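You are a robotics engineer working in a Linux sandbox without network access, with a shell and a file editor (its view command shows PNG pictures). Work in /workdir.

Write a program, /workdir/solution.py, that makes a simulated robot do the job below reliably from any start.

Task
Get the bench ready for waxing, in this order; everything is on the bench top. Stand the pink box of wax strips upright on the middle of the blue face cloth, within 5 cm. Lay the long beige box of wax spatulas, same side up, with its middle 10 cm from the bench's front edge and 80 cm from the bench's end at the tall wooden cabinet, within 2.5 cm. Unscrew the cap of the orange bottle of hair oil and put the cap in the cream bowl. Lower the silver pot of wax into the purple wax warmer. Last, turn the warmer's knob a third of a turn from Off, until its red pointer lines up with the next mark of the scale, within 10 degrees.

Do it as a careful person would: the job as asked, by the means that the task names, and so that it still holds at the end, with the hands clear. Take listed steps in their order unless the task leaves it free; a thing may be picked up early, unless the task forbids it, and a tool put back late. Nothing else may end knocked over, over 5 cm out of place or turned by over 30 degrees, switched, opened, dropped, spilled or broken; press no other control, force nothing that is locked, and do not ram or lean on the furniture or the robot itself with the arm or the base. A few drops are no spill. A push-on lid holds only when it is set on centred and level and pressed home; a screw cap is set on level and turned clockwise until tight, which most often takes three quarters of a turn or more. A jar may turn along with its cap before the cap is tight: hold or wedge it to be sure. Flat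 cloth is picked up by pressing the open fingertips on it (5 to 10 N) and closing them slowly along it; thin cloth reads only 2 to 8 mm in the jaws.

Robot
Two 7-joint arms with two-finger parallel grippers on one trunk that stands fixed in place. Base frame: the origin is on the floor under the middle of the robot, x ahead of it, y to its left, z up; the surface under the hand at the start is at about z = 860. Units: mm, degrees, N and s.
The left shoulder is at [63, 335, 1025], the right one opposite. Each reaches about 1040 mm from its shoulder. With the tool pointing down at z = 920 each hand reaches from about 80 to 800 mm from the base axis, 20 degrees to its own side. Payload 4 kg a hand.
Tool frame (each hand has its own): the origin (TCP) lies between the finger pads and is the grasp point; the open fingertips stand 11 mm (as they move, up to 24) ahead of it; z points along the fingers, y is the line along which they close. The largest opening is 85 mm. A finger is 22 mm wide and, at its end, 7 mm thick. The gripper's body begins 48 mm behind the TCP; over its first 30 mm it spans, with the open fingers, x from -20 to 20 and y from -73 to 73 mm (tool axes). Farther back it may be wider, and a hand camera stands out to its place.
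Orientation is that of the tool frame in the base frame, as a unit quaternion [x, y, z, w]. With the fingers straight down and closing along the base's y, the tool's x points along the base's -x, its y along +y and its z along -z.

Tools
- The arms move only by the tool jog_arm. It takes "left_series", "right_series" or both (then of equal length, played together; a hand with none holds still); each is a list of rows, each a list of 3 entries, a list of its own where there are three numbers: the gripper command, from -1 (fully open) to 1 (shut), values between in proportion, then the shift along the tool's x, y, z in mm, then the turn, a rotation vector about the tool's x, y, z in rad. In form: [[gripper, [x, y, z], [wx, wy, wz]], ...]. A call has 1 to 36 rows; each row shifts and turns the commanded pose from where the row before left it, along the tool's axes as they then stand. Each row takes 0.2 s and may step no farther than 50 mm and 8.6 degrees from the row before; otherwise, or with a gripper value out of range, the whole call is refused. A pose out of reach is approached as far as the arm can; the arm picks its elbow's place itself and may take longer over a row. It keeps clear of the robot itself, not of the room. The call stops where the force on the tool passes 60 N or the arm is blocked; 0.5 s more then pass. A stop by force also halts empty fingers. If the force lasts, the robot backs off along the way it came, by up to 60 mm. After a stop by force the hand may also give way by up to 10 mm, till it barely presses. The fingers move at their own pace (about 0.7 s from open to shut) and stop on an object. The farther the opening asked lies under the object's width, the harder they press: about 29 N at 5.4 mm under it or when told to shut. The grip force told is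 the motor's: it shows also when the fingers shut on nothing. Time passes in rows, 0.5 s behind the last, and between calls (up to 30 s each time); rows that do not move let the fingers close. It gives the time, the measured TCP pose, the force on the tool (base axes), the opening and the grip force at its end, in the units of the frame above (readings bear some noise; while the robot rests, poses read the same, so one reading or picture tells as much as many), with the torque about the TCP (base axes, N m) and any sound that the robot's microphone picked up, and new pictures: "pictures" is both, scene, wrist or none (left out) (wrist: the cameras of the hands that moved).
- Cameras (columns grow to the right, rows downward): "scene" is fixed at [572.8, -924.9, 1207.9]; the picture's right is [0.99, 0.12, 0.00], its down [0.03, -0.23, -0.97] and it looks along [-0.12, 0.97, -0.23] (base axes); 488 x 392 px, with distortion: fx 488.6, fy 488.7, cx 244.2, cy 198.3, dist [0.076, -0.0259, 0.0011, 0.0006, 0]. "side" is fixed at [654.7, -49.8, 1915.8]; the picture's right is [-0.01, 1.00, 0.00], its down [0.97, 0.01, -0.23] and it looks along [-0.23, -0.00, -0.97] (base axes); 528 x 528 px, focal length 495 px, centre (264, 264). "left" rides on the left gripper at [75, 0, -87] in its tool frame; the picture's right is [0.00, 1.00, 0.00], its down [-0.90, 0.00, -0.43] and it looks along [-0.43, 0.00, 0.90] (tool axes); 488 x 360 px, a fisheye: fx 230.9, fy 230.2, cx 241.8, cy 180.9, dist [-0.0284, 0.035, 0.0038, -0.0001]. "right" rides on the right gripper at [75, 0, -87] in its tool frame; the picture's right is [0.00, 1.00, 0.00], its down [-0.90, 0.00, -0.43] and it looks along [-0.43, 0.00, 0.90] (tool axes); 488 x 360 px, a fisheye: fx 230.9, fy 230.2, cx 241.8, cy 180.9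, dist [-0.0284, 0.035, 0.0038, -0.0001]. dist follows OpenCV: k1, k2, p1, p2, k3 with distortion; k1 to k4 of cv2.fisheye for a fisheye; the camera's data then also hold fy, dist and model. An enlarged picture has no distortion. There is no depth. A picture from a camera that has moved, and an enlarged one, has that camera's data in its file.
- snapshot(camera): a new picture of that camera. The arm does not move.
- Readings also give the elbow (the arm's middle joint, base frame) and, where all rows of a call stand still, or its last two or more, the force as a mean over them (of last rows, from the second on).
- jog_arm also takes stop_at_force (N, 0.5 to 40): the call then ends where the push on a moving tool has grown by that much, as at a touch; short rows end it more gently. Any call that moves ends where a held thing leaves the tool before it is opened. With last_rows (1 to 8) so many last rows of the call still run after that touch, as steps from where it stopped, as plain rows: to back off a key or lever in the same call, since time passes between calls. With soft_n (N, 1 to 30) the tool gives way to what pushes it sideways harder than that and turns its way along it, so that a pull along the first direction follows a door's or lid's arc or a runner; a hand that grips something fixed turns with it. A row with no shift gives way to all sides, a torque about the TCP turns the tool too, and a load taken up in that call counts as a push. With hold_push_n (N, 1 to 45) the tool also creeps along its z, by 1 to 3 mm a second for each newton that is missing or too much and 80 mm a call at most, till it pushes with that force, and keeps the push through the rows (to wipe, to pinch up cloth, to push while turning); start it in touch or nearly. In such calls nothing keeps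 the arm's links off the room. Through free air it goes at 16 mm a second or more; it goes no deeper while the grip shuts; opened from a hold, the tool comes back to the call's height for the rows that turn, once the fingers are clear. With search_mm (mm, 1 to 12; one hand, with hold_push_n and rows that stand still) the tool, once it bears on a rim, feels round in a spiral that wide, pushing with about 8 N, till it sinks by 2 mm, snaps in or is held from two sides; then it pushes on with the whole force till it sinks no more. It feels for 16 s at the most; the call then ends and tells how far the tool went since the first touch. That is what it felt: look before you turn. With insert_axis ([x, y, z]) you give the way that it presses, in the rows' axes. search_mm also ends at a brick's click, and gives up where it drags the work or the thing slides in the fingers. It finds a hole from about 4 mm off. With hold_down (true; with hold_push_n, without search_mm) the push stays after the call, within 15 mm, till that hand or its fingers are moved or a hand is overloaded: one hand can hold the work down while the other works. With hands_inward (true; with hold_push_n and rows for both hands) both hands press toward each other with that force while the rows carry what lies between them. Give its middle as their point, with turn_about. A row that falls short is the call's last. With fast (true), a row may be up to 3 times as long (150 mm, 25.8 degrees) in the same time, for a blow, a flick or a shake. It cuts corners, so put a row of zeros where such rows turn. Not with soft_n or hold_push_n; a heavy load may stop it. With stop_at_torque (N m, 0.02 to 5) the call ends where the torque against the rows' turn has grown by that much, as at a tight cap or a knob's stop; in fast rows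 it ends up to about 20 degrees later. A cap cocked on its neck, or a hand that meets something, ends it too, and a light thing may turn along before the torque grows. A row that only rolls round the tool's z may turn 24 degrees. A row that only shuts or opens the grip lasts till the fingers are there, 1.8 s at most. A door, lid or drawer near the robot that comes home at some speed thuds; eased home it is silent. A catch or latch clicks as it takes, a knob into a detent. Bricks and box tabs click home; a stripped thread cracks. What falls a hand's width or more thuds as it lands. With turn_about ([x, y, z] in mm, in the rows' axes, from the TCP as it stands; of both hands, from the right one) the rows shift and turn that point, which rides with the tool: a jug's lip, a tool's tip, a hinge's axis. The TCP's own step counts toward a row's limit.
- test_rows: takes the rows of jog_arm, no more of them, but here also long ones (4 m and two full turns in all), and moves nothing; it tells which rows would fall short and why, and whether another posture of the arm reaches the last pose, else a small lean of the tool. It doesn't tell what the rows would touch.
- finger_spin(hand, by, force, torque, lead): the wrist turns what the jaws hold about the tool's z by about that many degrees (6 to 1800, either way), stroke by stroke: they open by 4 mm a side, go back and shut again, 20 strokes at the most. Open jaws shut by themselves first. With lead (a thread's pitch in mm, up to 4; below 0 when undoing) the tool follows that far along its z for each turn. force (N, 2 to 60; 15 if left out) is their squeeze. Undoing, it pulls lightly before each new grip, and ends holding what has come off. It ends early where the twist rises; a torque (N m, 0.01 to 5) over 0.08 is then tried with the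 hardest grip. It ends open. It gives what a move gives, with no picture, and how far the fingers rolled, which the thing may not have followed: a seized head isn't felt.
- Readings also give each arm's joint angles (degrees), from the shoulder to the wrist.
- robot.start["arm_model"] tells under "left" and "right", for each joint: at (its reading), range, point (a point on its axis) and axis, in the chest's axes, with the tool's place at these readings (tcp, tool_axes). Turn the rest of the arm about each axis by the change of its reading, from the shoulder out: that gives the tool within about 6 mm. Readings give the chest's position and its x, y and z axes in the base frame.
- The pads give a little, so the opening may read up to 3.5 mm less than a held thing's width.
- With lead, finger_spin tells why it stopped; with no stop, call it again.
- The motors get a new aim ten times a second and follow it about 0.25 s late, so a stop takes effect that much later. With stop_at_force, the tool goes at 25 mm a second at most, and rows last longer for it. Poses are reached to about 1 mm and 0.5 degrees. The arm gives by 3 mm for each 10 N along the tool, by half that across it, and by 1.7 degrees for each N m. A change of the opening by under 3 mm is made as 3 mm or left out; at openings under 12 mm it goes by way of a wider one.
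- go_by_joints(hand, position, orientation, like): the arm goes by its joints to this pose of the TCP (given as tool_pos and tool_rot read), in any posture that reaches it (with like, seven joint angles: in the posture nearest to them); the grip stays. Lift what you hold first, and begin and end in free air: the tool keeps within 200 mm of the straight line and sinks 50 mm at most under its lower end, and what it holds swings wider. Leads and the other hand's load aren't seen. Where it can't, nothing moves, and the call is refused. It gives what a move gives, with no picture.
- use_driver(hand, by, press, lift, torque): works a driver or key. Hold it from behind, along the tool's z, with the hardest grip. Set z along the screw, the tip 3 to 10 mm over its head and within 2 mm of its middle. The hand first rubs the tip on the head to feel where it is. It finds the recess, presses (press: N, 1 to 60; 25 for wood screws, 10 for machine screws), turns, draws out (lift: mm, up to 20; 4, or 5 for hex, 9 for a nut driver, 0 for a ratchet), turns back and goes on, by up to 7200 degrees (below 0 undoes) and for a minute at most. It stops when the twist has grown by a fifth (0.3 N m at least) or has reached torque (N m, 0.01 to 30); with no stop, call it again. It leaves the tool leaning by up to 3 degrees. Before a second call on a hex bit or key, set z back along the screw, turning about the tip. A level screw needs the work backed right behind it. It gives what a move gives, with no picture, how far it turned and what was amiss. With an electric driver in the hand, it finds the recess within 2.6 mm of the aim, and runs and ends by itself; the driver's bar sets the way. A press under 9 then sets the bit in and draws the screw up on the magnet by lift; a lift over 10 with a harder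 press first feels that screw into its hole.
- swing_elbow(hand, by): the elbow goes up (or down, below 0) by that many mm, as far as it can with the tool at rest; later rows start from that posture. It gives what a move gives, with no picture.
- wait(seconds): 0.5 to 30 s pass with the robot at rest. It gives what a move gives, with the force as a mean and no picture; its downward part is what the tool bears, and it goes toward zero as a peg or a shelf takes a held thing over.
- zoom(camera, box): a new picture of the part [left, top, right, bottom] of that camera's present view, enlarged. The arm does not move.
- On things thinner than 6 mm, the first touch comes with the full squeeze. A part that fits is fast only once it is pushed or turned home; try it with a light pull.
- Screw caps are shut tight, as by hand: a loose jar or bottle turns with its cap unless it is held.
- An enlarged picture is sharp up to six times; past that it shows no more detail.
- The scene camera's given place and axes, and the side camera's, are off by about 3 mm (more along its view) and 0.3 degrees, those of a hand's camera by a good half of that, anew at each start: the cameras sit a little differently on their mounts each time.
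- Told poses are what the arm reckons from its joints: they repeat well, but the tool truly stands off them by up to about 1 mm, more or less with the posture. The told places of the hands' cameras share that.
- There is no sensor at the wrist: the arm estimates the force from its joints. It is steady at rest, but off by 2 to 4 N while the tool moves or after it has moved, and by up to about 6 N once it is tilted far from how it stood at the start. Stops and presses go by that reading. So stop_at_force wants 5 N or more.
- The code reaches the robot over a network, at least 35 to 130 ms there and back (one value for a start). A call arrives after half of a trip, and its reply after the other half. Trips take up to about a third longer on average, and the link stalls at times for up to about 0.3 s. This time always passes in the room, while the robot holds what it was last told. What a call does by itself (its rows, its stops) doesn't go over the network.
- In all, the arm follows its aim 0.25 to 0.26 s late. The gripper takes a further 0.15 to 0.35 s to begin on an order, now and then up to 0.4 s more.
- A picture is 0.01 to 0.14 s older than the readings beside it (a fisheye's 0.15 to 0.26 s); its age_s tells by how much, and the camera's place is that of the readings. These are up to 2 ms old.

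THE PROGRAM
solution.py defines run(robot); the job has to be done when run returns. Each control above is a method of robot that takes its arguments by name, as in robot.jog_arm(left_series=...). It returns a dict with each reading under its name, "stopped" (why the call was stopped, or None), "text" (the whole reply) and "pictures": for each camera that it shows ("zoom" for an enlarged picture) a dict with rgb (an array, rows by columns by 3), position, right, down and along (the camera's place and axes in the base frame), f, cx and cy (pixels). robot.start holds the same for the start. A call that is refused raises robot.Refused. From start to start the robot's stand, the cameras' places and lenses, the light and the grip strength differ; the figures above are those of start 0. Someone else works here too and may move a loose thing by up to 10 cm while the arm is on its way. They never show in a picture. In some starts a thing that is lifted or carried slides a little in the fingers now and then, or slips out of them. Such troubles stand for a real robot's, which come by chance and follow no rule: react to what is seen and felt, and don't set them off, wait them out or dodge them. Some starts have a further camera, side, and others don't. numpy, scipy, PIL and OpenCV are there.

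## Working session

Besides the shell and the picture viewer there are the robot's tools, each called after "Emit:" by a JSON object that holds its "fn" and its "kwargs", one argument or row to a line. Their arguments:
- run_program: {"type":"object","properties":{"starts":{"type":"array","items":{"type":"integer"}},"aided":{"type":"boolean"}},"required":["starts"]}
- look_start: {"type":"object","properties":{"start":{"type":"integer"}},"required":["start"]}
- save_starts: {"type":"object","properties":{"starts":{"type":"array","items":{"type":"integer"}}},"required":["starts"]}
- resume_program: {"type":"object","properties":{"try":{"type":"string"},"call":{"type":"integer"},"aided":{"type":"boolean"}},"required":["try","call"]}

Start 0 reads:
t: 0.0
left_tool_pos: [456.7, 52.4, 1152.1]
left_tool_rot: [0.0, 1.0, -0.001, 0.0]
left_wrist_force: [0.0, 0.0, 0.0]
left_wrist_torque: [0.0, 0.0, 0.0]
left_grip_width: 85.3
left_finger_force: 0.1
left_joint angles: [31.0, 24.8, -7.2, 55.5, 3.0, 99.8, 143.0]
left_elbow: [213.0, 244.0, 1406.8]
right_tool_pos: [387.0, -248.8, 1152.3]
right_tool_rot: [0.001, 1.0, 0.0, 0.0]
right_wrist_force: [0.0, 0.0, 0.0]
right_wrist_torque: [0.0, 0.0, 0.0]
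right_grip_width: 85.3
right_finger_force: 0.1
right_joint angles: [-48.8, 21.9, -91.2, 82.3, 22.0, 97.6, 140.5]
right_elbow: [149.9, -451.0, 1418.2]
chest position: [0.0, 0.0, 1024.7]
chest axes: [[1.0, -0.0002, 0.0], [0.0002, 1.0, 0.0], [0.0, 0.0, 1.0]]
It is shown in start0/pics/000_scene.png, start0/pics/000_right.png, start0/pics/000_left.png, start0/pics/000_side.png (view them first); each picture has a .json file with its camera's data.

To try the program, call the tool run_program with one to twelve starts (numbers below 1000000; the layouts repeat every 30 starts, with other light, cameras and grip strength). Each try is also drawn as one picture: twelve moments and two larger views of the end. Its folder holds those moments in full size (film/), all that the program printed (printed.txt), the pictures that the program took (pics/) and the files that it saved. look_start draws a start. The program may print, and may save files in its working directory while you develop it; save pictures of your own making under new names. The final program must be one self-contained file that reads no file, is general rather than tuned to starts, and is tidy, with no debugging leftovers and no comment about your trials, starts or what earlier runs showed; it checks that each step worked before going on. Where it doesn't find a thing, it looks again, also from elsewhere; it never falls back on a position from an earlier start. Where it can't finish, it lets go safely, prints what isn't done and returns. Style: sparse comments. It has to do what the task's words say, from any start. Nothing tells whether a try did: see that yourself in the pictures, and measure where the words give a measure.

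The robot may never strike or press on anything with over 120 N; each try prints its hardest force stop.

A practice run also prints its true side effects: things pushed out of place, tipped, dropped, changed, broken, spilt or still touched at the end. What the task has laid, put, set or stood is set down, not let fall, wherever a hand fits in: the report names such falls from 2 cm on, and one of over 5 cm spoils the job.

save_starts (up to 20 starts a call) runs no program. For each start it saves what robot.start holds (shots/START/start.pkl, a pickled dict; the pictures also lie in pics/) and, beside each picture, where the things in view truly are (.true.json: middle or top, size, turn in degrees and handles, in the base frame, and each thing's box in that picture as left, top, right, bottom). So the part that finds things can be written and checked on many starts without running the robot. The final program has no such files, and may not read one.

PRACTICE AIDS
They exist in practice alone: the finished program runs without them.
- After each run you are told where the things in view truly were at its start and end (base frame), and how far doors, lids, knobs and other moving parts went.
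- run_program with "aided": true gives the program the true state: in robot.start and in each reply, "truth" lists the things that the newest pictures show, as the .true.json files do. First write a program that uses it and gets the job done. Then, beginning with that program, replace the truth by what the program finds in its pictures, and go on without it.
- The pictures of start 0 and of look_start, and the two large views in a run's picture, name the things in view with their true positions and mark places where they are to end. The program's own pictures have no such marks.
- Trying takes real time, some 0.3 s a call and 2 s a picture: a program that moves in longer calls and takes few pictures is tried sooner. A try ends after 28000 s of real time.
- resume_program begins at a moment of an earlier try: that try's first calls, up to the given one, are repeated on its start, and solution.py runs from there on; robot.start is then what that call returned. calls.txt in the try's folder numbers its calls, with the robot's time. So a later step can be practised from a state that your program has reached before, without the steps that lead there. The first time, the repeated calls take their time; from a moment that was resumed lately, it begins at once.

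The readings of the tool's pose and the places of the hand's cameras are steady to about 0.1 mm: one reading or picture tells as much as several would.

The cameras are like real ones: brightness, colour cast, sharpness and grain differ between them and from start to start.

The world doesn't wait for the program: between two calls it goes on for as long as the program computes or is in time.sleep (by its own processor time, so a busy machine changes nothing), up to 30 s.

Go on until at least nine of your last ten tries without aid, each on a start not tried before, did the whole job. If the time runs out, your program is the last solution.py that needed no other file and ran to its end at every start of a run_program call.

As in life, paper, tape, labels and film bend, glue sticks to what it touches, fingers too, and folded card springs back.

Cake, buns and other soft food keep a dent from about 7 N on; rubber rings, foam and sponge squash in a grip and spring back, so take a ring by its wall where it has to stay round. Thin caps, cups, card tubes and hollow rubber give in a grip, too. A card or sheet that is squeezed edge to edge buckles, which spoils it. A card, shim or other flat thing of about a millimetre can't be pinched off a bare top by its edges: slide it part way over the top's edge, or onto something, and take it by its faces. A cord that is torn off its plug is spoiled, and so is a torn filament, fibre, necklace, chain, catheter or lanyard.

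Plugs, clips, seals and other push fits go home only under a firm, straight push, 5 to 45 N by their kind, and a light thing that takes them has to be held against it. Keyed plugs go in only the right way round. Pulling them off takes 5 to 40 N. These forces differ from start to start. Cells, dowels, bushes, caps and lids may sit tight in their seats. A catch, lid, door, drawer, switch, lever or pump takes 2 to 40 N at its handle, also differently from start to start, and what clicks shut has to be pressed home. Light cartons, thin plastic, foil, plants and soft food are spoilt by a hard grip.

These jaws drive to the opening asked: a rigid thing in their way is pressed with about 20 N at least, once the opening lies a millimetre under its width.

```bash
cd /workdir; ls -laR . | head -50; cat start0/pics/*.json; nproc; free -g; python3 -c "import cv2, scipy, numpy, sys; print(cv2.__version__, scipy.__version__, numpy.__version__, sys.version)"; pip list 2>/dev/null
```

```text
.:
total 16
drwxr-xr-x  4 agent agent 4096 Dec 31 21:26 .
drwxr-xr-x 22 root  root  4096 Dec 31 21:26 ..
drwxr-xr-x  2 agent agent 4096 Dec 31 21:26 pics
drwxr-xr-x  3 agent agent 4096 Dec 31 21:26 start0

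./pics:
total 8
drwxr-xr-x 2 agent agent 4096 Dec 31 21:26 .
drwxr-xr-x 4 agent agent 4096 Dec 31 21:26 ..

./start0:
total 12
drwxr-xr-x 3 agent agent 4096 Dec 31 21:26 .
drwxr-xr-x 4 agent agent 4096 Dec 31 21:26 ..
drwxr-xr-x 2 agent agent 4096 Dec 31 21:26 pics

./start0/pics:
total 1188
drwxr-xr-x 2 agent agent   4096 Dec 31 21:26 .
drwxr-xr-x 3 agent agent   4096 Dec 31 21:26 ..
-rw-r--r-- 1 agent agent    266 Jan  1  1970 000_left.json
-rw-r--r-- 1 agent agent 252174 Jan  1  1970 000_left.png
-rw-r--r-- 1 agent agent    270 Jan  1  1970 000_right.json
-rw-r--r-- 1 agent agent 243092 Jan  1  1970 000_right.png
-rw-r--r-- 1 agent agent    273 Jan  1  1970 000_scene.json
-rw-r--r-- 1 agent agent 277950 Jan  1  1970 000_scene.png
-rw-r--r-- 1 agent agent    196 Jan  1  1970 000_side.json
-rw-r--r-- 1 agent agent 410544 Jan  1  1970 000_side.png
{"position": [381.5, 52.5, 1238.8], "right": [0.002, 1.0, -0.002], "down": [0.9026, -0.001, 0.4305], "along": [0.4305, -0.0027, -0.9026], "f": 230.9, "cx": 241.8, "cy": 180.9, "fy": 230.2, "dist": [-0.0284, 0.035, 0.0038, -0.0001], "model": "fisheye", "age_s": 0.21}{"position": [311.8, -249.5, 1239.2], "right": [0.0027, 1.0, -0.0003], "down": [0.903, -0.0023, 0.4297], "along": [0.4297, -0.0014, -0.903], "f": 230.9, "cx": 241.8, "cy": 180.9, "fy": 230.2, "dist": [-0.0284, 0.035, 0.0038, -0.0001], "model": "fisheye", "age_s": 0.189}{"position": [572.8, -924.9, 1207.9], "right": [0.9926, 0.1211, 0.0], "down": [0.0277, -0.2275, -0.9734], "along": [-0.1179, 0.9662, -0.2291], "f": 488.6, "cx": 244.2, "cy": 198.3, "fy": 488.7, "dist": [0.076, -0.0259, 0.0011, 0.0006, 0], "model": "radial", "age_s": 0.096}{"position": [654.7, -49.8, 1915.8], "right": [-0.0128, 0.9999, 0.0], "down": [0.9738, 0.0124, -0.2273], "along": [-0.2272, -0.0029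, -0.9738], "f": 495.1, "cx": 264.0, "cy": 264.0, "age_s": 0.084}2
               total        used        free      shared  buff/cache   available
Mem:               3           0           3           0           0           3
Swap:              0           0           0
4.12.0 1.16.1 2.3.5 3.13.15 (main, Aug  5 2026, 12:25:43) [GCC 15.3.0]
```

View /workdir/start0/pics/000_scene.png

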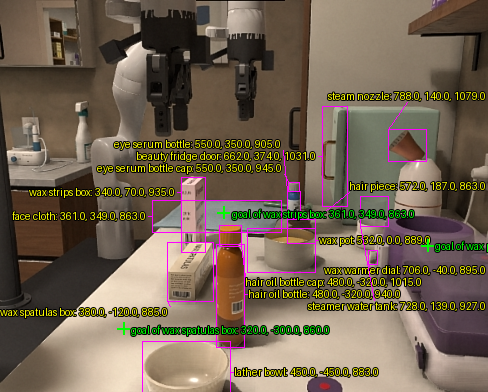

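View /workdir/start0/pics/000_side.png

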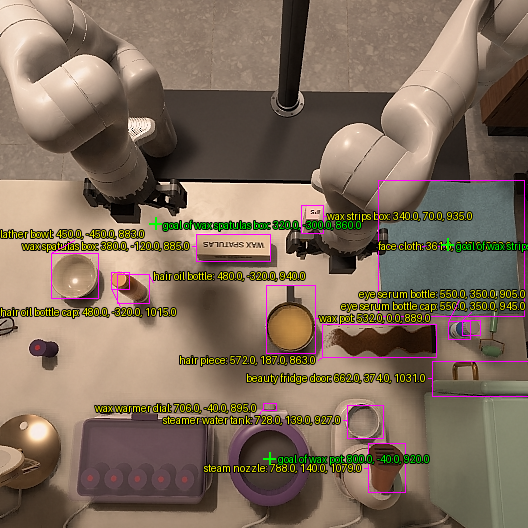

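View /workdir/start0/pics/000_left.png

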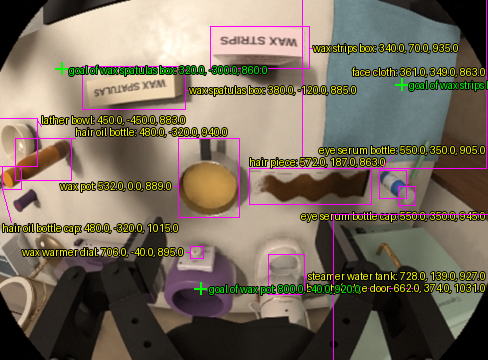

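View /workdir/start0/pics/000_right.png

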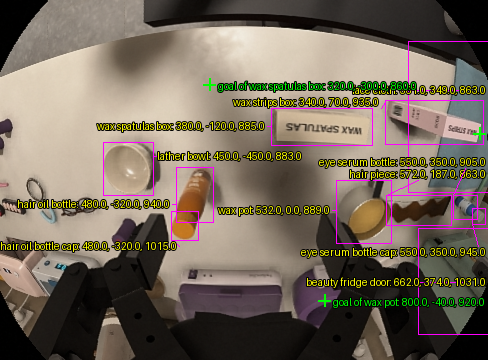

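Emit:
{"fn": "save_starts", "kwargs": {
  "starts": [0,1,2,3,4,5,6,7,8,9,10,11,12,13,14,15,16,17,18,19]
}}

```text
shots/0: start.pkl, pics/000_scene.true.json, pics/000_right.true.json, pics/000_left.true.json, pics/000_side.true.json
shots/1: start.pkl, pics/000_scene.true.json, pics/000_right.true.json, pics/000_left.true.json, pics/000_side.true.json
shots/2: start.pkl, pics/000_scene.true.json, pics/000_right.true.json, pics/000_left.true.json, pics/000_side.true.json
shots/3: start.pkl, pics/000_scene.true.json, pics/000_right.true.json, pics/000_left.true.json, pics/000_side.true.json
shots/4: start.pkl, pics/000_scene.true.json, pics/000_right.true.json, pics/000_left.true.json, pics/000_side.true.json
shots/5: start.pkl, pics/000_scene.true.json, pics/000_right.true.json, pics/000_left.true.json, pics/000_side.true.json
shots/6: start.pkl, pics/000_scene.true.json, pics/000_right.true.json, pics/000_left.true.json, pics/000_side.true.json
shots/7: start.pkl, pics/000_scene.true.json, pics/000_right.true.json, pics/000_left.true.json, pics/000_side.true.json
shots/8: start.pkl, pics/000_scene.true.json, pics/000_right.true.json, pics/000_left.true.json, pics/000_side.true.json
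shots/9: start.pkl, pics/000_scene.true.json, pics/000_right.true.json, pics/000_left.true.json, pics/000_side.true.json
shots/10: start.pkl, pics/000_scene.true.json, pics/000_right.true.json, pics/000_left.true.json, pics/000_side.true.json
shots/11: start.pkl, pics/000_scene.true.json, pics/000_right.true.json, pics/000_left.true.json, pics/000_side.true.json
shots/12: start.pkl, pics/000_scene.true.json, pics/000_right.true.json, pics/000_left.true.json, pics/000_side.true.json
shots/13: start.pkl, pics/000_scene.true.json, pics/000_right.true.json, pics/000_left.true.json, pics/000_side.true.json
shots/14: start.pkl, pics/000_scene.true.json, pics/000_right.true.json, pics/000_left.true.json, pics/000_side.true.json
shots/15: start.pkl, pics/000_scene.true.json, pics/000_right.true.json, pics/000_left.true.json, pics/000_side.true.json
shots/16: start.pkl, pics/000_scene.true.json, pics/000_right.true.json, pics/000_left.true.json, pics/000_side.true.json
shots/17: start.pkl, pics/000_scene.true.json, pics/000_right.true.json, pics/000_left.true.json, pics/000_side.true.json
shots/18: start.pkl, pics/000_scene.true.json, pics/000_right.true.json, pics/000_left.true.json, pics/000_side.true.json
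shots/19: start.pkl, pics/000_scene.true.json, pics/000_right.true.json, pics/000_left.true.json, pics/000_side.true.json
```

```bash
cd /workdir; ls -R shots/0 shots/5; cat shots/0/pics/000_side.true.json; echo; python3 -c "
import pickle
d=pickle.load(open('shots/0/start.pkl','rb'))
for k,v in d.items():
    if k=='pictures':
        for c,p in v.items(): print(c,{a:(b.shape if a=='rgb' else b) for a,b in p.items()})
    else: print(k,repr(v))
"
```

```text
shots/0:
pics
start.pkl

shots/0/pics:
000_left.json
000_left.png
000_left.true.json
000_right.json
000_right.png
000_right.true.json
000_scene.json
000_scene.png
000_scene.true.json
000_side.json
000_side.png
000_side.true.json

shots/5:
pics
start.pkl

shots/5/pics:
000_left.json
000_left.png
000_left.true.json
000_right.json
000_right.png
000_right.true.json
000_scene.json
000_scene.png
000_scene.true.json
000_side.json
000_side.png
000_side.true.json
{"time_s": 0.0, "things": [{"name": "wax strips box", "centre": [340.0, 70.0, 935.0], "size": [90.0, 30.0, 150.0], "yaw": -90.0, "tilt": 0, "foot_top_z": [860.0, 1010.0], "box": [301, 205, 323, 233]}, {"name": "face cloth", "centre": [361.0, 349.0, 863.0], "corners": [[507.0, 197.0, 863.0], [509.0, 499.0, 866.0], [206.0, 508.0, 863.0], [203.0, 205.0, 863.0]], "top_z": 866.0, "own_corners": [[206.0, 508.0, 863.0], [203.0, 205.0, 863.0], [507.0, 197.0, 863.0], [509.0, 499.0, 866.0]], "lies_open": 1.0, "box": [378, 180, 524, 316]}, {"name": "wax spatulas box", "centre": [380.0, -120.0, 885.0], "size": [155.0, 45.0, 50.0], "yaw": -90.0, "tilt": 0, "foot_top_z": [860.0, 910.0], "box": [196, 234, 270, 261]}, {"name": "grooming bench front", "top": [345.0, -470.0, 860.0], "size": [1600.0, 230.0], "yaw": -90.0}, {"name": "hair oil bottle", "centre": [480.0, -320.0, 940.0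], "size": [38.0, 38.0, 160.0], "yaw": -90.0, "tilt": 0, "foot_top_z": [860.0, 1020.0], "box": [117, 274, 149, 303]}, {"name": "wax pot", "centre": [532.0, 0.0, 889.0], "size": [100.0, 134.0, 58.0], "yaw": -90.0, "tilt": 0, "foot_top_z": [860.0, 918.0], "box": [266, 285, 315, 353]}, {"name": "wax warmer", "top": [800.0, -40.0, 920.0], "size": [60.0, 60.0], "yaw": -90.0}, {"name": "wax warmer dial", "centre": [706.0, -40.0, 895.0], "handles": [[706.0, -40.0, 895.0]], "moves": "turns", "axis": [1.0, 0.0, 0.0], "pivot": [714.0, -40.0, 895.0], "now": 0.0, "shut_open": [0.0, 240.0], "box": [263, 403, 276, 410]}, {"name": "hair oil bottle cap", "centre": [480.0, -320.0, 1015.0], "size": [29.0, 29.0, 20.0], "yaw": -90.0, "tilt": 0, "foot_top_z": [1005.0, 1025.0], "box": [111, 272, 129, 289]}, {"name": "hair piece", "centre": [572.0, 187.0, 863.0], "corners": [[601.0, 66.0, 864.0], [596.0, 307.0, 863.0], [535.0, 308.0, 863.0], [541.0, 67.0, 863.0]], "top_z": 866.0, "own_corners": [[535.0, 308.0, 863.0], [541.0, 67.0, 863.0], [601.0, 66.0, 864.0], [596.0, 307.0, 863.0]], "lies_open": 1.0, "box": [322, 324, 436, 357]}, {"name": "lather bowl", "centre": [450.0, -450.0, 883.0], "size": [96.0, 91.0, 46.0], "yaw": -90.0, "tilt": 0, "foot_top_z": [860.0, 906.0], "box": [51, 253, 98, 298]}, {"name": "steam nozzle", "centre": [788.0, 140.0, 1079.0], "handles": [[775.0, 140.0, 1090.0]], "moves": "turns", "axis": [0.0, 1.0, 0.0], "pivot": [815.0, 140.0, 1056.0], "now": -0.0, "shut_open": [0.0, 40.0], "box": [368, 443, 405, 492]}, {"name": "steamer water tank", "centre": [728.0, 139.0, 927.0], "size": [58.0, 56.0, 75.0], "yaw": -90.0, "tilt": 2, "foot_top_z": [888.0, 966.0], "box": [347, 405, 383, 438]}, {"name": "eye serum bottle cap", "centre": [550.0, 350.0, 945.0], "size": [27.0, 27.0,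 20.0], "yaw": -90.0, "tilt": 0, "foot_top_z": [935.0, 955.0], "box": [462, 320, 480, 335]}, {"name": "beauty fridge door", "centre": [662.0, 374.0, 1031.0], "handles": [[623.0, 300.0, 1025.0]], "moves": "turns", "axis": [0.0, 0.0, -1.0], "pivot": [653.0, 473.0, 910.0], "now": 0.0, "shut_open": [0.0, 110.0], "box": [432, 361, 528, 396]}, {"name": "eye serum bottle", "centre": [550.0, 350.0, 905.0], "size": [32.0, 32.0, 90.0], "yaw": -90.0, "tilt": 0, "foot_top_z": [860.0, 950.0], "box": [448, 321, 470, 339]}]}
stopped None
text 't: 0.0\nleft_tool_pos: [456.7, 52.4, 1152.1]\nleft_tool_rot: [0.0, 1.0, -0.001, 0.0]\nleft_wrist_force: [0.0, 0.0, 0.0]\nleft_wrist_torque: [0.0, 0.0, 0.0]\nleft_grip_width: 85.3\nleft_finger_force: 0.1\nleft_joint angles: [31.0, 24.8, -7.2, 55.5, 3.0, 99.8, 143.0]\nleft_elbow: [213.0, 244.0, 1406.8]\nright_tool_pos: [387.0, -248.8, 1152.3]\nright_tool_rot: [0.001, 1.0, 0.0, 0.0]\nright_wrist_force: [0.0, 0.0, 0.0]\nright_wrist_torque: [0.0, 0.0, 0.0]\nright_grip_width: 85.3\nright_finger_force: 0.1\nright_joint angles: [-48.8, 21.9, -91.2, 82.3, 22.0, 97.6, 140.5]\nright_elbow: [149.9, -451.0, 1418.2]\nchest position: [0.0, 0.0, 1024.7]\nchest axes: [[1.0, -0.0002, 0.0], [0.0002, 1.0, 0.0], [0.0, 0.0, 1.0]]'
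t 0.0
left_tool_pos [456.7, 52.4, 1152.1]
left_tool_rot [0.0, 1.0, -0.001, 0.0]
left_wrist_force [0.0, 0.0, 0.0]
left_wrist_torque [0.0, 0.0, 0.0]
left_grip_width 85.3
left_finger_force 0.1
left_joint angles [31.0, 24.8, -7.2, 55.5, 3.0, 99.8, 143.0]
left_elbow [213.0, 244.0, 1406.8]
right_tool_pos [387.0, -248.8, 1152.3]
right_tool_rot [0.001, 1.0, 0.0, 0.0]
right_wrist_force [0.0, 0.0, 0.0]
right_wrist_torque [0.0, 0.0, 0.0]
right_grip_width 85.3
right_finger_force 0.1
right_joint angles [-48.8, 21.9, -91.2, 82.3, 22.0, 97.6, 140.5]
right_elbow [149.9, -451.0, 1418.2]
chest position [0.0, 0.0, 1024.7]
chest axes [[1.0, -0.0002, 0.0], [0.0002, 1.0, 0.0], [0.0, 0.0, 1.0]]
scene {'position': array([ 572.8, -924.9, 1207.9]), 'right': array([0.9926, 0.1211, 0.    ]), 'down': array([ 0.0277, -0.2275, -0.9734]), 'along': array([-0.1179,  0.9662, -0.2291]), 'f': 488.6, 'cx': 244.2, 'cy': 198.3, 'fy': 488.7, 'dist': array([ 0.076 , -0.0259,  0.0011,  0.0006,  0.    ]), 'model': 'radial', 'age_s': 0.096, 'rgb': (392, 488, 3)}
right {'position': array([ 311.8, -249.5, 1239.2]), 'right': array([ 2.7e-03,  1.0e+00, -3.0e-04]), 'down': array([ 0.903 , -0.0023,  0.4297]), 'along': array([ 0.4297, -0.0014, -0.903 ]), 'f': 230.9, 'cx': 241.8, 'cy': 180.9, 'fy': 230.2, 'dist': array([-0.0284,  0.035 ,  0.0038, -0.0001]), 'model': 'fisheye', 'age_s': 0.189, 'rgb': (360, 488, 3)}
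left {'position': array([ 381.5,   52.5, 1238.8]), 'right': array([ 0.002,  1.   , -0.002]), 'down': array([ 0.9026, -0.001 ,  0.4305]), 'along': array([ 0.4305, -0.0027, -0.9026]), 'f': 230.9, 'cx': 241.8, 'cy': 180.9, 'fy': 230.2, 'dist': array([-0.0284,  0.035 ,  0.0038, -0.0001]), 'model': 'fisheye', 'age_s': 0.21, 'rgb': (360, 488, 3)}
side {'position': array([ 654.7,  -49.8, 1915.8]), 'right': array([-0.0128,  0.9999,  0.    ]), 'down': array([ 0.9738,  0.0124, -0.2273]), 'along': array([-0.2272, -0.0029, -0.9738]), 'f': 495.1, 'cx': 264.0, 'cy': 264.0, 'age_s': 0.084, 'rgb': (528, 528, 3)}
arm_model {'left': {'at': [30.96, 24.75, -7.2, 55.5, 3.02, 99.84, 143.04], 'range': [[-175.0, 175.0], [-126.0, 126.0], [-175.0, 175.0], [2.0, 145.0], [-175.0, 175.0], [-117.0, 117.0], [-175.0, 175.0]], 'point': [[60.0, 330.0, -128.4], [62.8, 334.6, 0.0], [141.6, 294.8, 191.1], [213.2, 244.4, 382.4], [373.4, 115.8, 418.6], [456.7, 52.9, 436.8], [456.6, 52.6, 269.4]], 'axis': [[0.0, 0.0, -1.0], [0.5144, 0.8575, 0.0], [0.3591, -0.2154, 0.9081], [0.608, 0.7922, -0.0525], [0.787, -0.5926, 0.172], [0.6016, 0.7988, -0.0006], [0.0005, -0.0011, -1.0]], 'slides': [False, False, False, False, False, False, False], 'tcp': [456.7, 52.4, 127.3], 'tool_axes': [[-1.0, 0.0004, -0.0005], [0.0004, 1.0, -0.0011], [0.0005, -0.0011, -1.0]]}, 'right': {'at': [-48.82, 21.88, -91.2, 82.26, 22.04, 97.61, 140.55], 'range': [[-175.0, 175.0], [-126.0, 126.0], [-175.0, 175.0], [2.0, 145.0], [-175.0, 175.0], [-117.0, 117.0], [-175.0, 175.0]], 'point': [[60.0, -330.0, -128.4], [56.0, -333.5, 0.0], [102.8, -396.8, 195.2], [150.4, -451.4, 392.8], [306.1, -316.0, 422.9], [387.1, -249.2, 436.9], [387.0, -248.9, 269.5]], 'axis': [[0.0, 0.0, 1.0], [0.7527, 0.6584, 0.0], [-0.2454, 0.2805, -0.928], [-0.6266, 0.6845, 0.3726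], [-0.7661, -0.6289, -0.1327], [-0.6346, 0.7728, 0.0008], [0.0002, -0.0008, 1.0]], 'slides': [False, False, False, False, False, False, False], 'tcp': [386.9, -248.8, 127.4], 'tool_axes': [[-1.0, 0.0011, 0.0002], [0.0011, 1.0, 0.0008], [-0.0002, 0.0008, -1.0]]}}
```

Emit:
{"fn": "save_starts", "kwargs": {
  "starts": [20,21,22,23,24,25,26,27,28,29,30,31,32,33,34,35,36,37,38,39]
}}

```text
shots/20: start.pkl, pics/000_scene.true.json, pics/000_right.true.json, pics/000_left.true.json, pics/000_side.true.json
shots/21: start.pkl, pics/000_scene.true.json, pics/000_right.true.json, pics/000_left.true.json, pics/000_side.true.json
shots/22: start.pkl, pics/000_scene.true.json, pics/000_right.true.json, pics/000_left.true.json, pics/000_side.true.json
shots/23: start.pkl, pics/000_scene.true.json, pics/000_right.true.json, pics/000_left.true.json, pics/000_side.true.json
shots/24: start.pkl, pics/000_scene.true.json, pics/000_right.true.json, pics/000_left.true.json, pics/000_side.true.json
shots/25: start.pkl, pics/000_scene.true.json, pics/000_right.true.json, pics/000_left.true.json, pics/000_side.true.json
shots/26: start.pkl, pics/000_scene.true.json, pics/000_right.true.json, pics/000_left.true.json, pics/000_side.true.json
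shots/27: start.pkl, pics/000_scene.true.json, pics/000_right.true.json, pics/000_left.true.json, pics/000_side.true.json
shots/28: start.pkl, pics/000_scene.true.json, pics/000_right.true.json, pics/000_left.true.json, pics/000_side.true.json
shots/29: start.pkl, pics/000_scene.true.json, pics/000_right.true.json, pics/000_left.true.json, pics/000_side.true.json
shots/30: start.pkl, pics/000_scene.true.json, pics/000_right.true.json, pics/000_left.true.json, pics/000_side.true.json
shots/31: start.pkl, pics/000_scene.true.json, pics/000_right.true.json, pics/000_left.true.json, pics/000_side.true.json
shots/32: start.pkl, pics/000_scene.true.json, pics/000_right.true.json, pics/000_left.true.json, pics/000_side.true.json
shots/33: start.pkl, pics/000_scene.true.json, pics/000_right.true.json, pics/000_left.true.json, pics/000_side.true.json
shots/34: start.pkl, pics/000_scene.true.json, pics/000_right.true.json, pics/000_left.true.json, pics/000_side.true.json
shots/35: start.pkl, pics/000_scene.true.json, pics/000_right.true.json, pics/000_left.true.json, pics/000_side.true.json
shots/36: start.pkl, pics/000_scene.true.json, pics/000_right.true.json, pics/000_left.true.json, pics/000_side.true.json
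shots/37: start.pkl, pics/000_scene.true.json, pics/000_right.true.json, pics/000_left.true.json, pics/000_side.true.json
shots/38: start.pkl, pics/000_scene.true.json, pics/000_right.true.json, pics/000_left.true.json, pics/000_side.true.json
shots/39: start.pkl, pics/000_scene.true.json, pics/000_right.true.json, pics/000_left.true.json, pics/000_side.true.json
```

```bash
cd /workdir; mkdir -p dev; cat > dev/tab.py <<'E'
import json,glob,pickle
for s in range(40):
    T={}
    for f in glob.glob(f'shots/{s}/pics/*.true.json'):
        for t in json.load(open(f))['things']: T[t['name']]=t
    d=pickle.load(open(f'shots/{s}/start.pkl','rb'))
    def g(n):
        t=T.get(n)
        if not t: return '-'
        p=t.get('centre') or t.get('top')
        return f"{[int(x) for x in p]}{int(t.get('yaw',0))}"
    print(s,'S' if 'side' in d['pictures'] else '-',*[g(n) for n in ['wax strips box','face cloth','wax spatulas box','hair oil bottle','lather bowl','wax pot','wax warmer','wax warmer dial','grooming bench front']])
E
python3 dev/tab.py; python3 - <<'E'
import json,glob,pickle,collections
c=collections.Counter(); sz=collections.defaultdict(set)
for s in range(40):
    T={}
    for f in glob.glob(f'/workdir/shots/{s}/pics/*.true.json'):
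        for t in json.load(open(f))['things']: T[t['name']]=t
    for n in T: c[n]+=1; sz[n].add(str(T[n].get('size')))
    d=pickle.load(open(f'/workdir/shots/{s}/start.pkl','rb'))
    print(s,d['left_tool_pos'],d['right_tool_pos'],d['pictures']['scene']['position'],d['pictures']['scene']['rgb'].shape,d['pictures']['left']['rgb'].shape,d['pictures']['left']['f'],d['chest position'])
for n in c: print(n,c[n],sz[n])
E
```

```text
0 S [340, 70, 935]-90 [361, 349, 863]0 [380, -120, 885]-90 [480, -320, 940]-90 [450, -450, 883]-90 [532, 0, 889]-90 [800, -40, 920]-90 [706, -40, 895]0 [345, -470, 860]-90
1 S [440, 70, 935]-90 [461, 349, 863]0 [480, -120, 885]-90 [580, -320, 940]-90 [550, -450, 883]-90 [632, 0, 889]-90 [900, -40, 920]-90 [806, -40, 895]0 [445, -470, 860]-90
2 S [390, 170, 935]-90 [411, 449, 863]0 [430, -20, 885]-90 [530, -220, 940]-90 [500, -350, 883]-90 [582, 100, 889]-90 [850, 60, 920]-90 [757, 60, 895]0 [395, -370, 860]-90
3 S [390, 120, 935]-90 [411, 399, 863]0 [430, -70, 885]-90 [530, -270, 940]-90 [500, -400, 883]-90 [582, 50, 889]-90 [850, 10, 920]-90 [757, 10, 895]0 [395, -420, 860]-90
4 S [340, 70, 935]-90 [361, 349, 863]0 [380, -120, 885]-90 [480, -320, 940]-90 [450, -450, 883]-90 [532, 0, 889]-90 [800, -40, 920]-90 [706, -40, 895]0 [345, -470, 860]-90
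5 S [440, 70, 935]-90 [461, 349, 863]0 [480, -120, 885]-90 [580, -320, 940]-90 - [632, 0, 889]-90 [900, -40, 920]-90 [806, -40, 895]0 [445, -470, 860]-90
6 S [390, 170, 935]-90 [411, 449, 863]0 [430, -20, 885]-90 [530, -220, 940]-90 [500, -350, 883]-90 [582, 100, 889]-90 [850, 60, 920]-90 [757, 60, 895]0 [395, -370, 860]-90
7 S [390, 120, 935]-90 [411, 399, 863]0 [430, -70, 885]-90 [530, -270, 940]-90 [500, -400, 883]-90 [582, 50, 889]-90 [850, 10, 920]-90 [757, 10, 895]0 [395, -420, 860]-90
8 S [340, 70, 935]-90 [361, 349, 863]0 [380, -120, 885]-90 [480, -320, 940]-90 [450, -450, 883]-90 [532, 0, 889]-90 [800, -40, 920]-90 [706, -40, 895]0 [345, -470, 860]-90
9 S [440, 70, 935]-90 [461, 349, 863]0 [480, -120, 885]-90 [580, -320, 940]-90 [550, -450, 883]-90 [632, 0, 889]-90 [900, -40, 920]-90 [806, -40, 895]0 [445, -470, 860]-90
10 S [390, 170, 935]-90 [411, 449, 863]0 [430, -20, 885]-90 [530, -220, 940]-90 [500, -350, 883]-90 [582, 100, 889]-90 [850, 60, 920]-90 [757, 60, 895]0 [395, -370, 860]-90
11 S [390, 120, 935]-90 [411, 399, 863]0 [430, -70, 885]-90 [530, -270, 940]-90 [500, -400, 883]-90 [582, 50, 889]-90 [850, 10, 920]-90 [757, 10, 895]0 [395, -420, 860]-90
12 S [340, 70, 935]-90 [361, 349, 863]0 [380, -120, 885]-90 [480, -320, 940]-90 [450, -450, 883]-90 [532, 0, 889]-90 [800, -40, 920]-90 [706, -40, 895]0 [345, -470, 860]-90
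13 S [440, 70, 935]-90 [461, 349, 863]0 [480, -120, 885]-90 [580, -320, 940]-90 [550, -450, 883]-90 [632, 0, 889]-90 [900, -40, 920]-90 [806, -40, 895]0 [445, -470, 860]-90
14 S [390, 170, 935]-90 [411, 449, 863]0 [430, -20, 885]-90 [530, -220, 940]-90 [500, -350, 883]-90 [582, 100, 889]-90 [850, 60, 920]-90 [757, 60, 895]0 [395, -370, 860]-90
15 S [390, 120, 935]-90 [411, 399, 863]0 [430, -70, 885]-90 [530, -270, 940]-90 [500, -400, 883]-90 [582, 50, 889]-90 [850, 10, 920]-90 [757, 10, 895]0 [395, -420, 860]-90
16 S [440, 70, 935]-90 [461, 349, 863]0 [480, -120, 885]-90 [580, -320, 940]-90 [550, -450, 883]-90 [632, 0, 889]-90 [900, -40, 920]-90 [806, -40, 895]0 [445, -470, 860]-90
17 S [390, 170, 935]-90 [411, 449, 863]0 [430, -20, 885]-90 [530, -220, 940]-90 [500, -350, 883]-90 [582, 100, 889]-90 [850, 60, 920]-90 [757, 60, 895]0 [395, -370, 860]-90
18 S [390, 120, 935]-90 [411, 399, 863]0 [430, -70, 885]-90 [530, -270, 940]-90 [500, -400, 883]-90 [582, 50, 889]-90 [850, 10, 920]-90 [757, 10, 895]0 [395, -420, 860]-90
19 S [390, 170, 935]-90 [411, 449, 863]0 [430, -20, 885]-90 [530, -220, 940]-90 [500, -350, 883]-90 [582, 100, 889]-90 [850, 60, 920]-90 [757, 60, 895]0 [395, -370, 860]-90
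20 S [390, 120, 935]-90 [411, 399, 863]0 [430, -70, 885]-90 [530, -270, 940]-90 [500, -400, 883]-90 [582, 50, 889]-90 [850, 10, 920]-90 [757, 10, 895]0 [395, -420, 860]-90
21 S [390, 170, 935]-90 [411, 449, 863]0 [430, -20, 885]-90 [530, -220, 940]-90 [500, -350, 883]-90 [582, 100, 889]-90 [850, 60, 920]-90 [757, 60, 895]0 [395, -370, 860]-90
22 S [390, 120, 935]-90 [411, 399, 863]0 [430, -70, 885]-90 [530, -270, 940]-90 [500, -400, 883]-90 [582, 50, 889]-90 [850, 10, 920]-90 [757, 10, 895]0 [395, -420, 860]-90
23 S [390, 170, 935]-90 [411, 449, 863]0 [430, -20, 885]-90 [530, -220, 940]-90 [500, -350, 883]-90 [582, 100, 889]-90 [850, 60, 920]-90 [757, 60, 895]0 [395, -370, 860]-90
24 S [390, 120, 935]-90 [411, 399, 863]0 [430, -70, 885]-90 [530, -270, 940]-90 [500, -400, 883]-90 [582, 50, 889]-90 [850, 10, 920]-90 [757, 10, 895]0 [395, -420, 860]-90
25 S [390, 170, 935]-90 [411, 449, 863]0 [430, -20, 885]-90 [530, -220, 940]-90 [500, -350, 883]-90 [582, 100, 889]-90 [850, 60, 920]-90 [757, 60, 895]0 [395, -370, 860]-90
26 S [390, 120, 935]-90 [411, 399, 863]0 [430, -70, 885]-90 [530, -270, 940]-90 [500, -400, 883]-90 [582, 50, 889]-90 [850, 10, 920]-90 [757, 10, 895]0 [395, -420, 860]-90
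27 S [390, 170, 935]-90 [411, 449, 863]0 [430, -20, 885]-90 [530, -220, 940]-90 [500, -350, 883]-90 [582, 100, 889]-90 [850, 60, 920]-90 [757, 60, 895]0 [395, -370, 860]-90
28 S [390, 120, 935]-90 [411, 399, 863]0 [430, -70, 885]-90 [530, -270, 940]-90 [500, -400, 883]-90 [582, 50, 889]-90 [850, 10, 920]-90 [757, 10, 895]0 [395, -420, 860]-90
29 S [390, 120, 935]-90 [411, 399, 863]0 [430, -70, 885]-90 [530, -270, 940]-90 [500, -400, 883]-90 [582, 50, 889]-90 [850, 10, 920]-90 [757, 10, 895]0 [395, -420, 860]-90
30 S [340, 70, 935]-90 [361, 349, 863]0 [380, -120, 885]-90 [480, -320, 940]-90 [450, -450, 883]-90 [532, 0, 889]-90 [800, -40, 920]-90 [706, -40, 895]0 [345, -470, 860]-90
31 S [440, 70, 935]-90 [461, 349, 863]0 [480, -120, 885]-90 [580, -320, 940]-90 [550, -450, 883]-90 [632, 0, 889]-90 [900, -40, 920]-90 [806, -40, 895]0 [445, -470, 860]-90
32 S [390, 170, 935]-90 [411, 449, 863]0 [430, -20, 885]-90 [530, -220, 940]-90 [500, -350, 883]-90 [582, 100, 889]-90 [850, 60, 920]-90 [757, 60, 895]0 [395, -370, 860]-90
33 S [390, 120, 935]-90 [411, 399, 863]0 [430, -70, 885]-90 [530, -270, 940]-90 [500, -400, 883]-90 [582, 50, 889]-90 [850, 10, 920]-90 [757, 10, 895]0 [395, -420, 860]-90
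34 S [340, 70, 935]-90 [361, 349, 863]0 [380, -120, 885]-90 [480, -320, 940]-90 [450, -450, 883]-90 [532, 0, 889]-90 [800, -40, 920]-90 [706, -40, 895]0 [345, -470, 860]-90
35 S [440, 70, 935]-90 [461, 349, 863]0 [480, -120, 885]-90 [580, -320, 940]-90 - [632, 0, 889]-90 [900, -40, 920]-90 [806, -40, 895]0 [445, -470, 860]-90
36 S [390, 170, 935]-90 [411, 449, 863]0 [430, -20, 885]-90 [530, -220, 940]-90 [500, -350, 883]-90 [582, 100, 889]-90 [850, 60, 920]-90 [757, 60, 895]0 [395, -370, 860]-90
37 S [390, 120, 935]-90 [411, 399, 863]0 [430, -70, 885]-90 [530, -270, 940]-90 [500, -400, 883]-90 [582, 50, 889]-90 [850, 10, 920]-90 [757, 10, 895]0 [395, -420, 860]-90
38 S [340, 70, 935]-90 [361, 349, 863]0 [380, -120, 885]-90 [480, -320, 940]-90 [450, -450, 883]-90 [532, 0, 889]-90 [800, -40, 920]-90 [706, -40, 895]0 [345, -470, 860]-90
39 S [440, 70, 935]-90 [461, 349, 863]0 [480, -120, 885]-90 [580, -320, 940]-90 [550, -450, 883]-90 [632, 0, 889]-90 [900, -40, 920]-90 [807, -40, 895]0 [445, -470, 860]-90
0 [456.7, 52.4, 1152.1] [387.0, -248.8, 1152.3] [ 572.8 -924.9 1207.9] (392, 488, 3) (360, 488, 3) 230.9 [0.0, 0.0, 1024.7]
1 [370.3, 68.3, 1152.0] [392.5, -240.0, 1173.6] [ 466.5  771.7 1388.9] (392, 488, 3) (360, 488, 3) 230.9 [0.0, -0.1, 1024.8]
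2 [346.2, 147.8, 1223.2] [401.0, -225.3, 1152.3] [ 113.5 -722.5 1281.7] (392, 488, 3) (360, 488, 3) 230.9 [-0.1, 0.1, 1024.9]
3 [354.7, 124.3, 1152.1] [331.8, -176.9, 1208.8] [  521.3 -1175.7  1459.2] (392, 488, 3) (360, 488, 3) 230.9 [0.0, 0.1, 1024.8]
4 [367.9, 79.4, 1151.9] [311.6, -209.8, 1233.5] [ 644.7 -880.8 1351.2] (392, 488, 3) (360, 488, 3) 230.9 [-0.1, -0.2, 1024.8]
5 [363.3, 98.9, 1151.7] [304.2, -221.8, 1237.2] [ 678.4 -902.3 1327.3] (392, 488, 3) (360, 488, 3) 230.9 [0.0, -0.0, 1024.8]
6 [346.2, 147.5, 1178.0] [349.8, -137.6, 1221.3] [ 765.4 -735.3 1401.1] (392, 488, 3) (360, 488, 3) 230.9 [0.2, 0.0, 1024.8]
7 [368.8, 73.9, 1151.9] [310.2, -213.2, 1204.3] [  626.4 -1173.3  1450.1] (392, 488, 3) (360, 488, 3) 230.9 [-0.2, 0.1, 1024.7]
8 [360.6, 106.6, 1152.1] [355.4, -292.0, 1183.3] [  49.  -795.9 1324.8] (392, 488, 3) (360, 488, 3) 230.9 [0.1, -0.0, 1024.8]
9 [373.0, 49.3, 1217.9] [393.1, -239.6, 1152.4] [  29.7  662.5 1178.6] (392, 488, 3) (360, 488, 3) 230.9 [-0.0, 0.1, 1024.9]
10 [346.6, 146.0, 1179.8] [357.1, -119.3, 1152.0] [ 331.4  856.6 1389. ] (392, 488, 3) (360, 488, 3) 230.9 [0.1, 0.2, 1024.7]
11 [364.2, 92.5, 1152.0] [418.3, -191.3, 1152.5] [ 418.5  830.2 1367.6] (392, 488, 3) (360, 488, 3) 230.9 [-0.1, 0.1, 1024.6]
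12 [370.0, 66.3, 1152.0] [399.2, -228.6, 1179.6] [  417.1 -1247.5  1390.8] (392, 488, 3) (360, 488, 3) 230.9 [-0.1, -0.2, 1024.8]
13 [455.6, 59.3, 1151.2] [428.8, -334.3, 1152.7] [ 426.5  768.8 1382.6] (392, 488, 3) (360, 488, 3) 230.9 [0.0, 0.2, 1024.9]
14 [350.8, 135.5, 1200.7] [348.8, -140.8, 1181.1] [ 459.3 -809.4 1296.1] (392, 488, 3) (360, 488, 3) 230.9 [0.1, -0.0, 1024.9]
15 [362.7, 100.9, 1151.6] [402.2, -221.7, 1151.8] [  10.8  735.1 1168.3] (392, 488, 3) (360, 488, 3) 230.9 [0.0, -0.1, 1024.6]
16 [371.8, 59.0, 1152.1] [382.9, -255.8, 1151.7] [ 208.2  749.8 1245.7] (392, 488, 3) (360, 488, 3) 230.9 [0.0, -0.2, 1024.8]
17 [354.0, 127.3, 1151.4] [327.8, -184.2, 1202.8] [ 467.5 -806.2 1308.1] (392, 488, 3) (360, 488, 3) 230.9 [0.1, 0.0, 1024.7]
18 [356.6, 119.9, 1200.6] [386.7, -249.4, 1180.0] [ 751.4 -854.8 1177.2] (392, 488, 3) (360, 488, 3) 230.9 [-0.0, 0.1, 1024.7]
19 [356.4, 121.0, 1176.5] [405.5, -218.6, 1151.8] [ 625.6 -816.1 1248. ] (392, 488, 3) (360, 488, 3) 230.9 [0.0, 0.1, 1024.8]
20 [353.2, 129.4, 1195.5] [415.7, -196.9, 1152.4] [ 361.2  821.  1369.9] (392, 488, 3) (360, 488, 3) 230.9 [0.0, 0.1, 1024.8]
21 [354.6, 126.9, 1151.8] [353.9, -126.8, 1152.2] [ 532.2 -779.6 1382.8] (392, 488, 3) (360, 488, 3) 230.9 [0.0, 0.2, 1024.8]
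22 [356.5, 119.2, 1200.6] [410.0, -209.0, 1152.5] [ 151.1 -804.2 1218. ] (392, 488, 3) (360, 488, 3) 230.9 [-0.0, -0.0, 1024.6]
23 [357.9, 116.9, 1152.1] [406.8, -215.8, 1152.1] [ 115.8  778.3 1384.3] (392, 488, 3) (360, 488, 3) 230.9 [-0.2, -0.1, 1024.9]
24 [365.5, 88.6, 1201.8] [400.5, -226.1, 1152.3] [ 678.7 -835.  1325.3] (392, 488, 3) (360, 488, 3) 230.9 [0.0, 0.1, 1024.8]
25 [334.9, 169.0, 1229.6] [403.0, -221.4, 1151.6] [ 465.6 -820.  1280.4] (392, 488, 3) (360, 488, 3) 230.9 [0.0, -0.1, 1024.7]
26 [360.8, 104.7, 1151.5] [324.8, -189.0, 1212.0] [   -7.1 -1099.6  1326.6] (392, 488, 3) (360, 488, 3) 230.9 [0.1, -0.1, 1024.8]
27 [337.0, 167.1, 1197.0] [353.5, -128.3, 1152.1] [  83.3  804.5 1271. ] (392, 488, 3) (360, 488, 3) 230.9 [-0.0, -0.1, 1024.9]
28 [363.0, 99.3, 1152.1] [382.8, -254.7, 1199.5] [ 498.6 -874.3 1247.1] (392, 488, 3) (360, 488, 3) 230.9 [-0.2, 0.1, 1024.9]
29 [366.0, 87.7, 1152.0] [378.5, -261.3, 1188.1] [ 397.7  823.4 1378. ] (392, 488, 3) (360, 488, 3) 230.9 [0.1, 0.1, 1024.7]
30 [371.5, 58.7, 1152.1] [291.9, -237.1, 1227.9] [ -657.9 -1205.3  1422.3] (392, 488, 3) (360, 488, 3) 230.9 [0.1, -0.1, 1024.7]
31 [362.7, 101.3, 1151.9] [365.5, -279.5, 1193.4] [ 175.2 -809.3 1326.2] (392, 488, 3) (360, 488, 3) 230.9 [0.1, 0.1, 1024.7]
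32 [344.9, 151.0, 1207.5] [356.9, -118.9, 1152.0] [ 115.2 -712.2 1304.1] (392, 488, 3) (360, 488, 3) 230.9 [0.2, 0.1, 1024.8]
33 [355.9, 122.7, 1179.2] [337.6, -166.5, 1216.4] [ 358.7  810.8 1396.1] (392, 488, 3) (360, 488, 3) 230.9 [-0.0, -0.1, 1024.9]
34 [368.7, 71.8, 1152.1] [295.9, -231.5, 1226.1] [ 696.  -864.8 1351.4] (392, 488, 3) (360, 488, 3) 230.9 [0.1, -0.1, 1024.8]
35 [369.7, 68.3, 1152.0] [295.1, -233.3, 1243.6] [ 620.  -921.4 1291.6] (392, 488, 3) (360, 488, 3) 230.9 [-0.0, 0.3, 1024.8]
36 [350.5, 135.2, 1189.1] [345.2, -149.4, 1211.3] [ 630.8 -827.4 1190.8] (392, 488, 3) (360, 488, 3) 230.9 [0.0, -0.1, 1024.9]
37 [367.3, 78.5, 1152.0] [411.5, -205.1, 1152.6] [ 557.7 -848.9 1330. ] (392, 488, 3) (360, 488, 3) 230.9 [0.0, -0.0, 1024.7]
38 [371.9, 58.6, 1152.1] [363.2, -281.2, 1208.2] [ 260.9  800.2 1249.4] (392, 488, 3) (360, 488, 3) 230.9 [0.0, -0.0, 1024.6]
39 [357.5, 117.0, 1152.3] [406.6, -213.5, 1151.9] [  166.7 -1188.6  1367.2] (392, 488, 3) (360, 488, 3) 230.9 [-0.0, 0.1, 1024.8]
wax strips box 40 {'[90.0, 30.0, 150.0]'}
face cloth 40 {'None'}
wax spatulas box 40 {'[155.0, 45.0, 50.0]'}
grooming bench front 40 {'[1600.0, 230.0]'}
hair oil bottle 40 {'[38.0, 38.0, 160.0]'}
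wax pot 40 {'[100.0, 134.0, 58.0]'}
wax warmer 40 {'[60.0, 60.0]'}
wax warmer dial 40 {'None'}
hair oil bottle cap 40 {'[29.0, 29.0, 20.0]'}
hair piece 34 {'None'}
lather bowl 38 {'[96.0, 91.0, 46.0]'}
steam nozzle 8 {'None'}
steamer water tank 7 {'[58.0, 56.0, 75.0]'}
eye serum bottle cap 25 {'[27.0, 27.0, 20.0]'}
beauty fridge door 7 {'None'}
eye serum bottle 9 {'[32.0, 32.0, 90.0]'}
heated hair roller 14 {'[34.0, 34.0, 62.0]'}
```

```bash
cd /workdir; cat > dev/mont.py <<'E'
import pickle,cv2,numpy as np,sys
def load(s): return pickle.load(open(f'/workdir/shots/{s}/start.pkl','rb'))
def mont(ims,cols):
    h=max(i.shape[0] for i in ims); w=max(i.shape[1] for i in ims)
    rows=(len(ims)+cols-1)//cols
    M=np.zeros((rows*h,cols*w,3),np.uint8)
    for k,i in enumerate(ims):
        M[k//cols*h:k//cols*h+i.shape[0],k%cols*w:k%cols*w+i.shape[1]]=i
    return M
def save(n,im): cv2.imwrite(n,im[...,::-1])
if __name__=='__main__':
    save('/workdir/dev/m_side.png',mont([load(s)['pictures']['side']['rgb'] for s in [0,1,2,3,5,9]],3))
    save('/workdir/dev/m_scene.png',mont([load(s)['pictures']['scene']['rgb'] for s in [0,1,2,3,5,9,26,30,39]],3))
    save('/workdir/dev/m_hand.png',mont([load(s)['pictures'][c]['rgb'] for s in [0,1,2,5,9,13] for c in ('right','left')],4))
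E
python3 dev/mont.py
```

```text
(no output)
```

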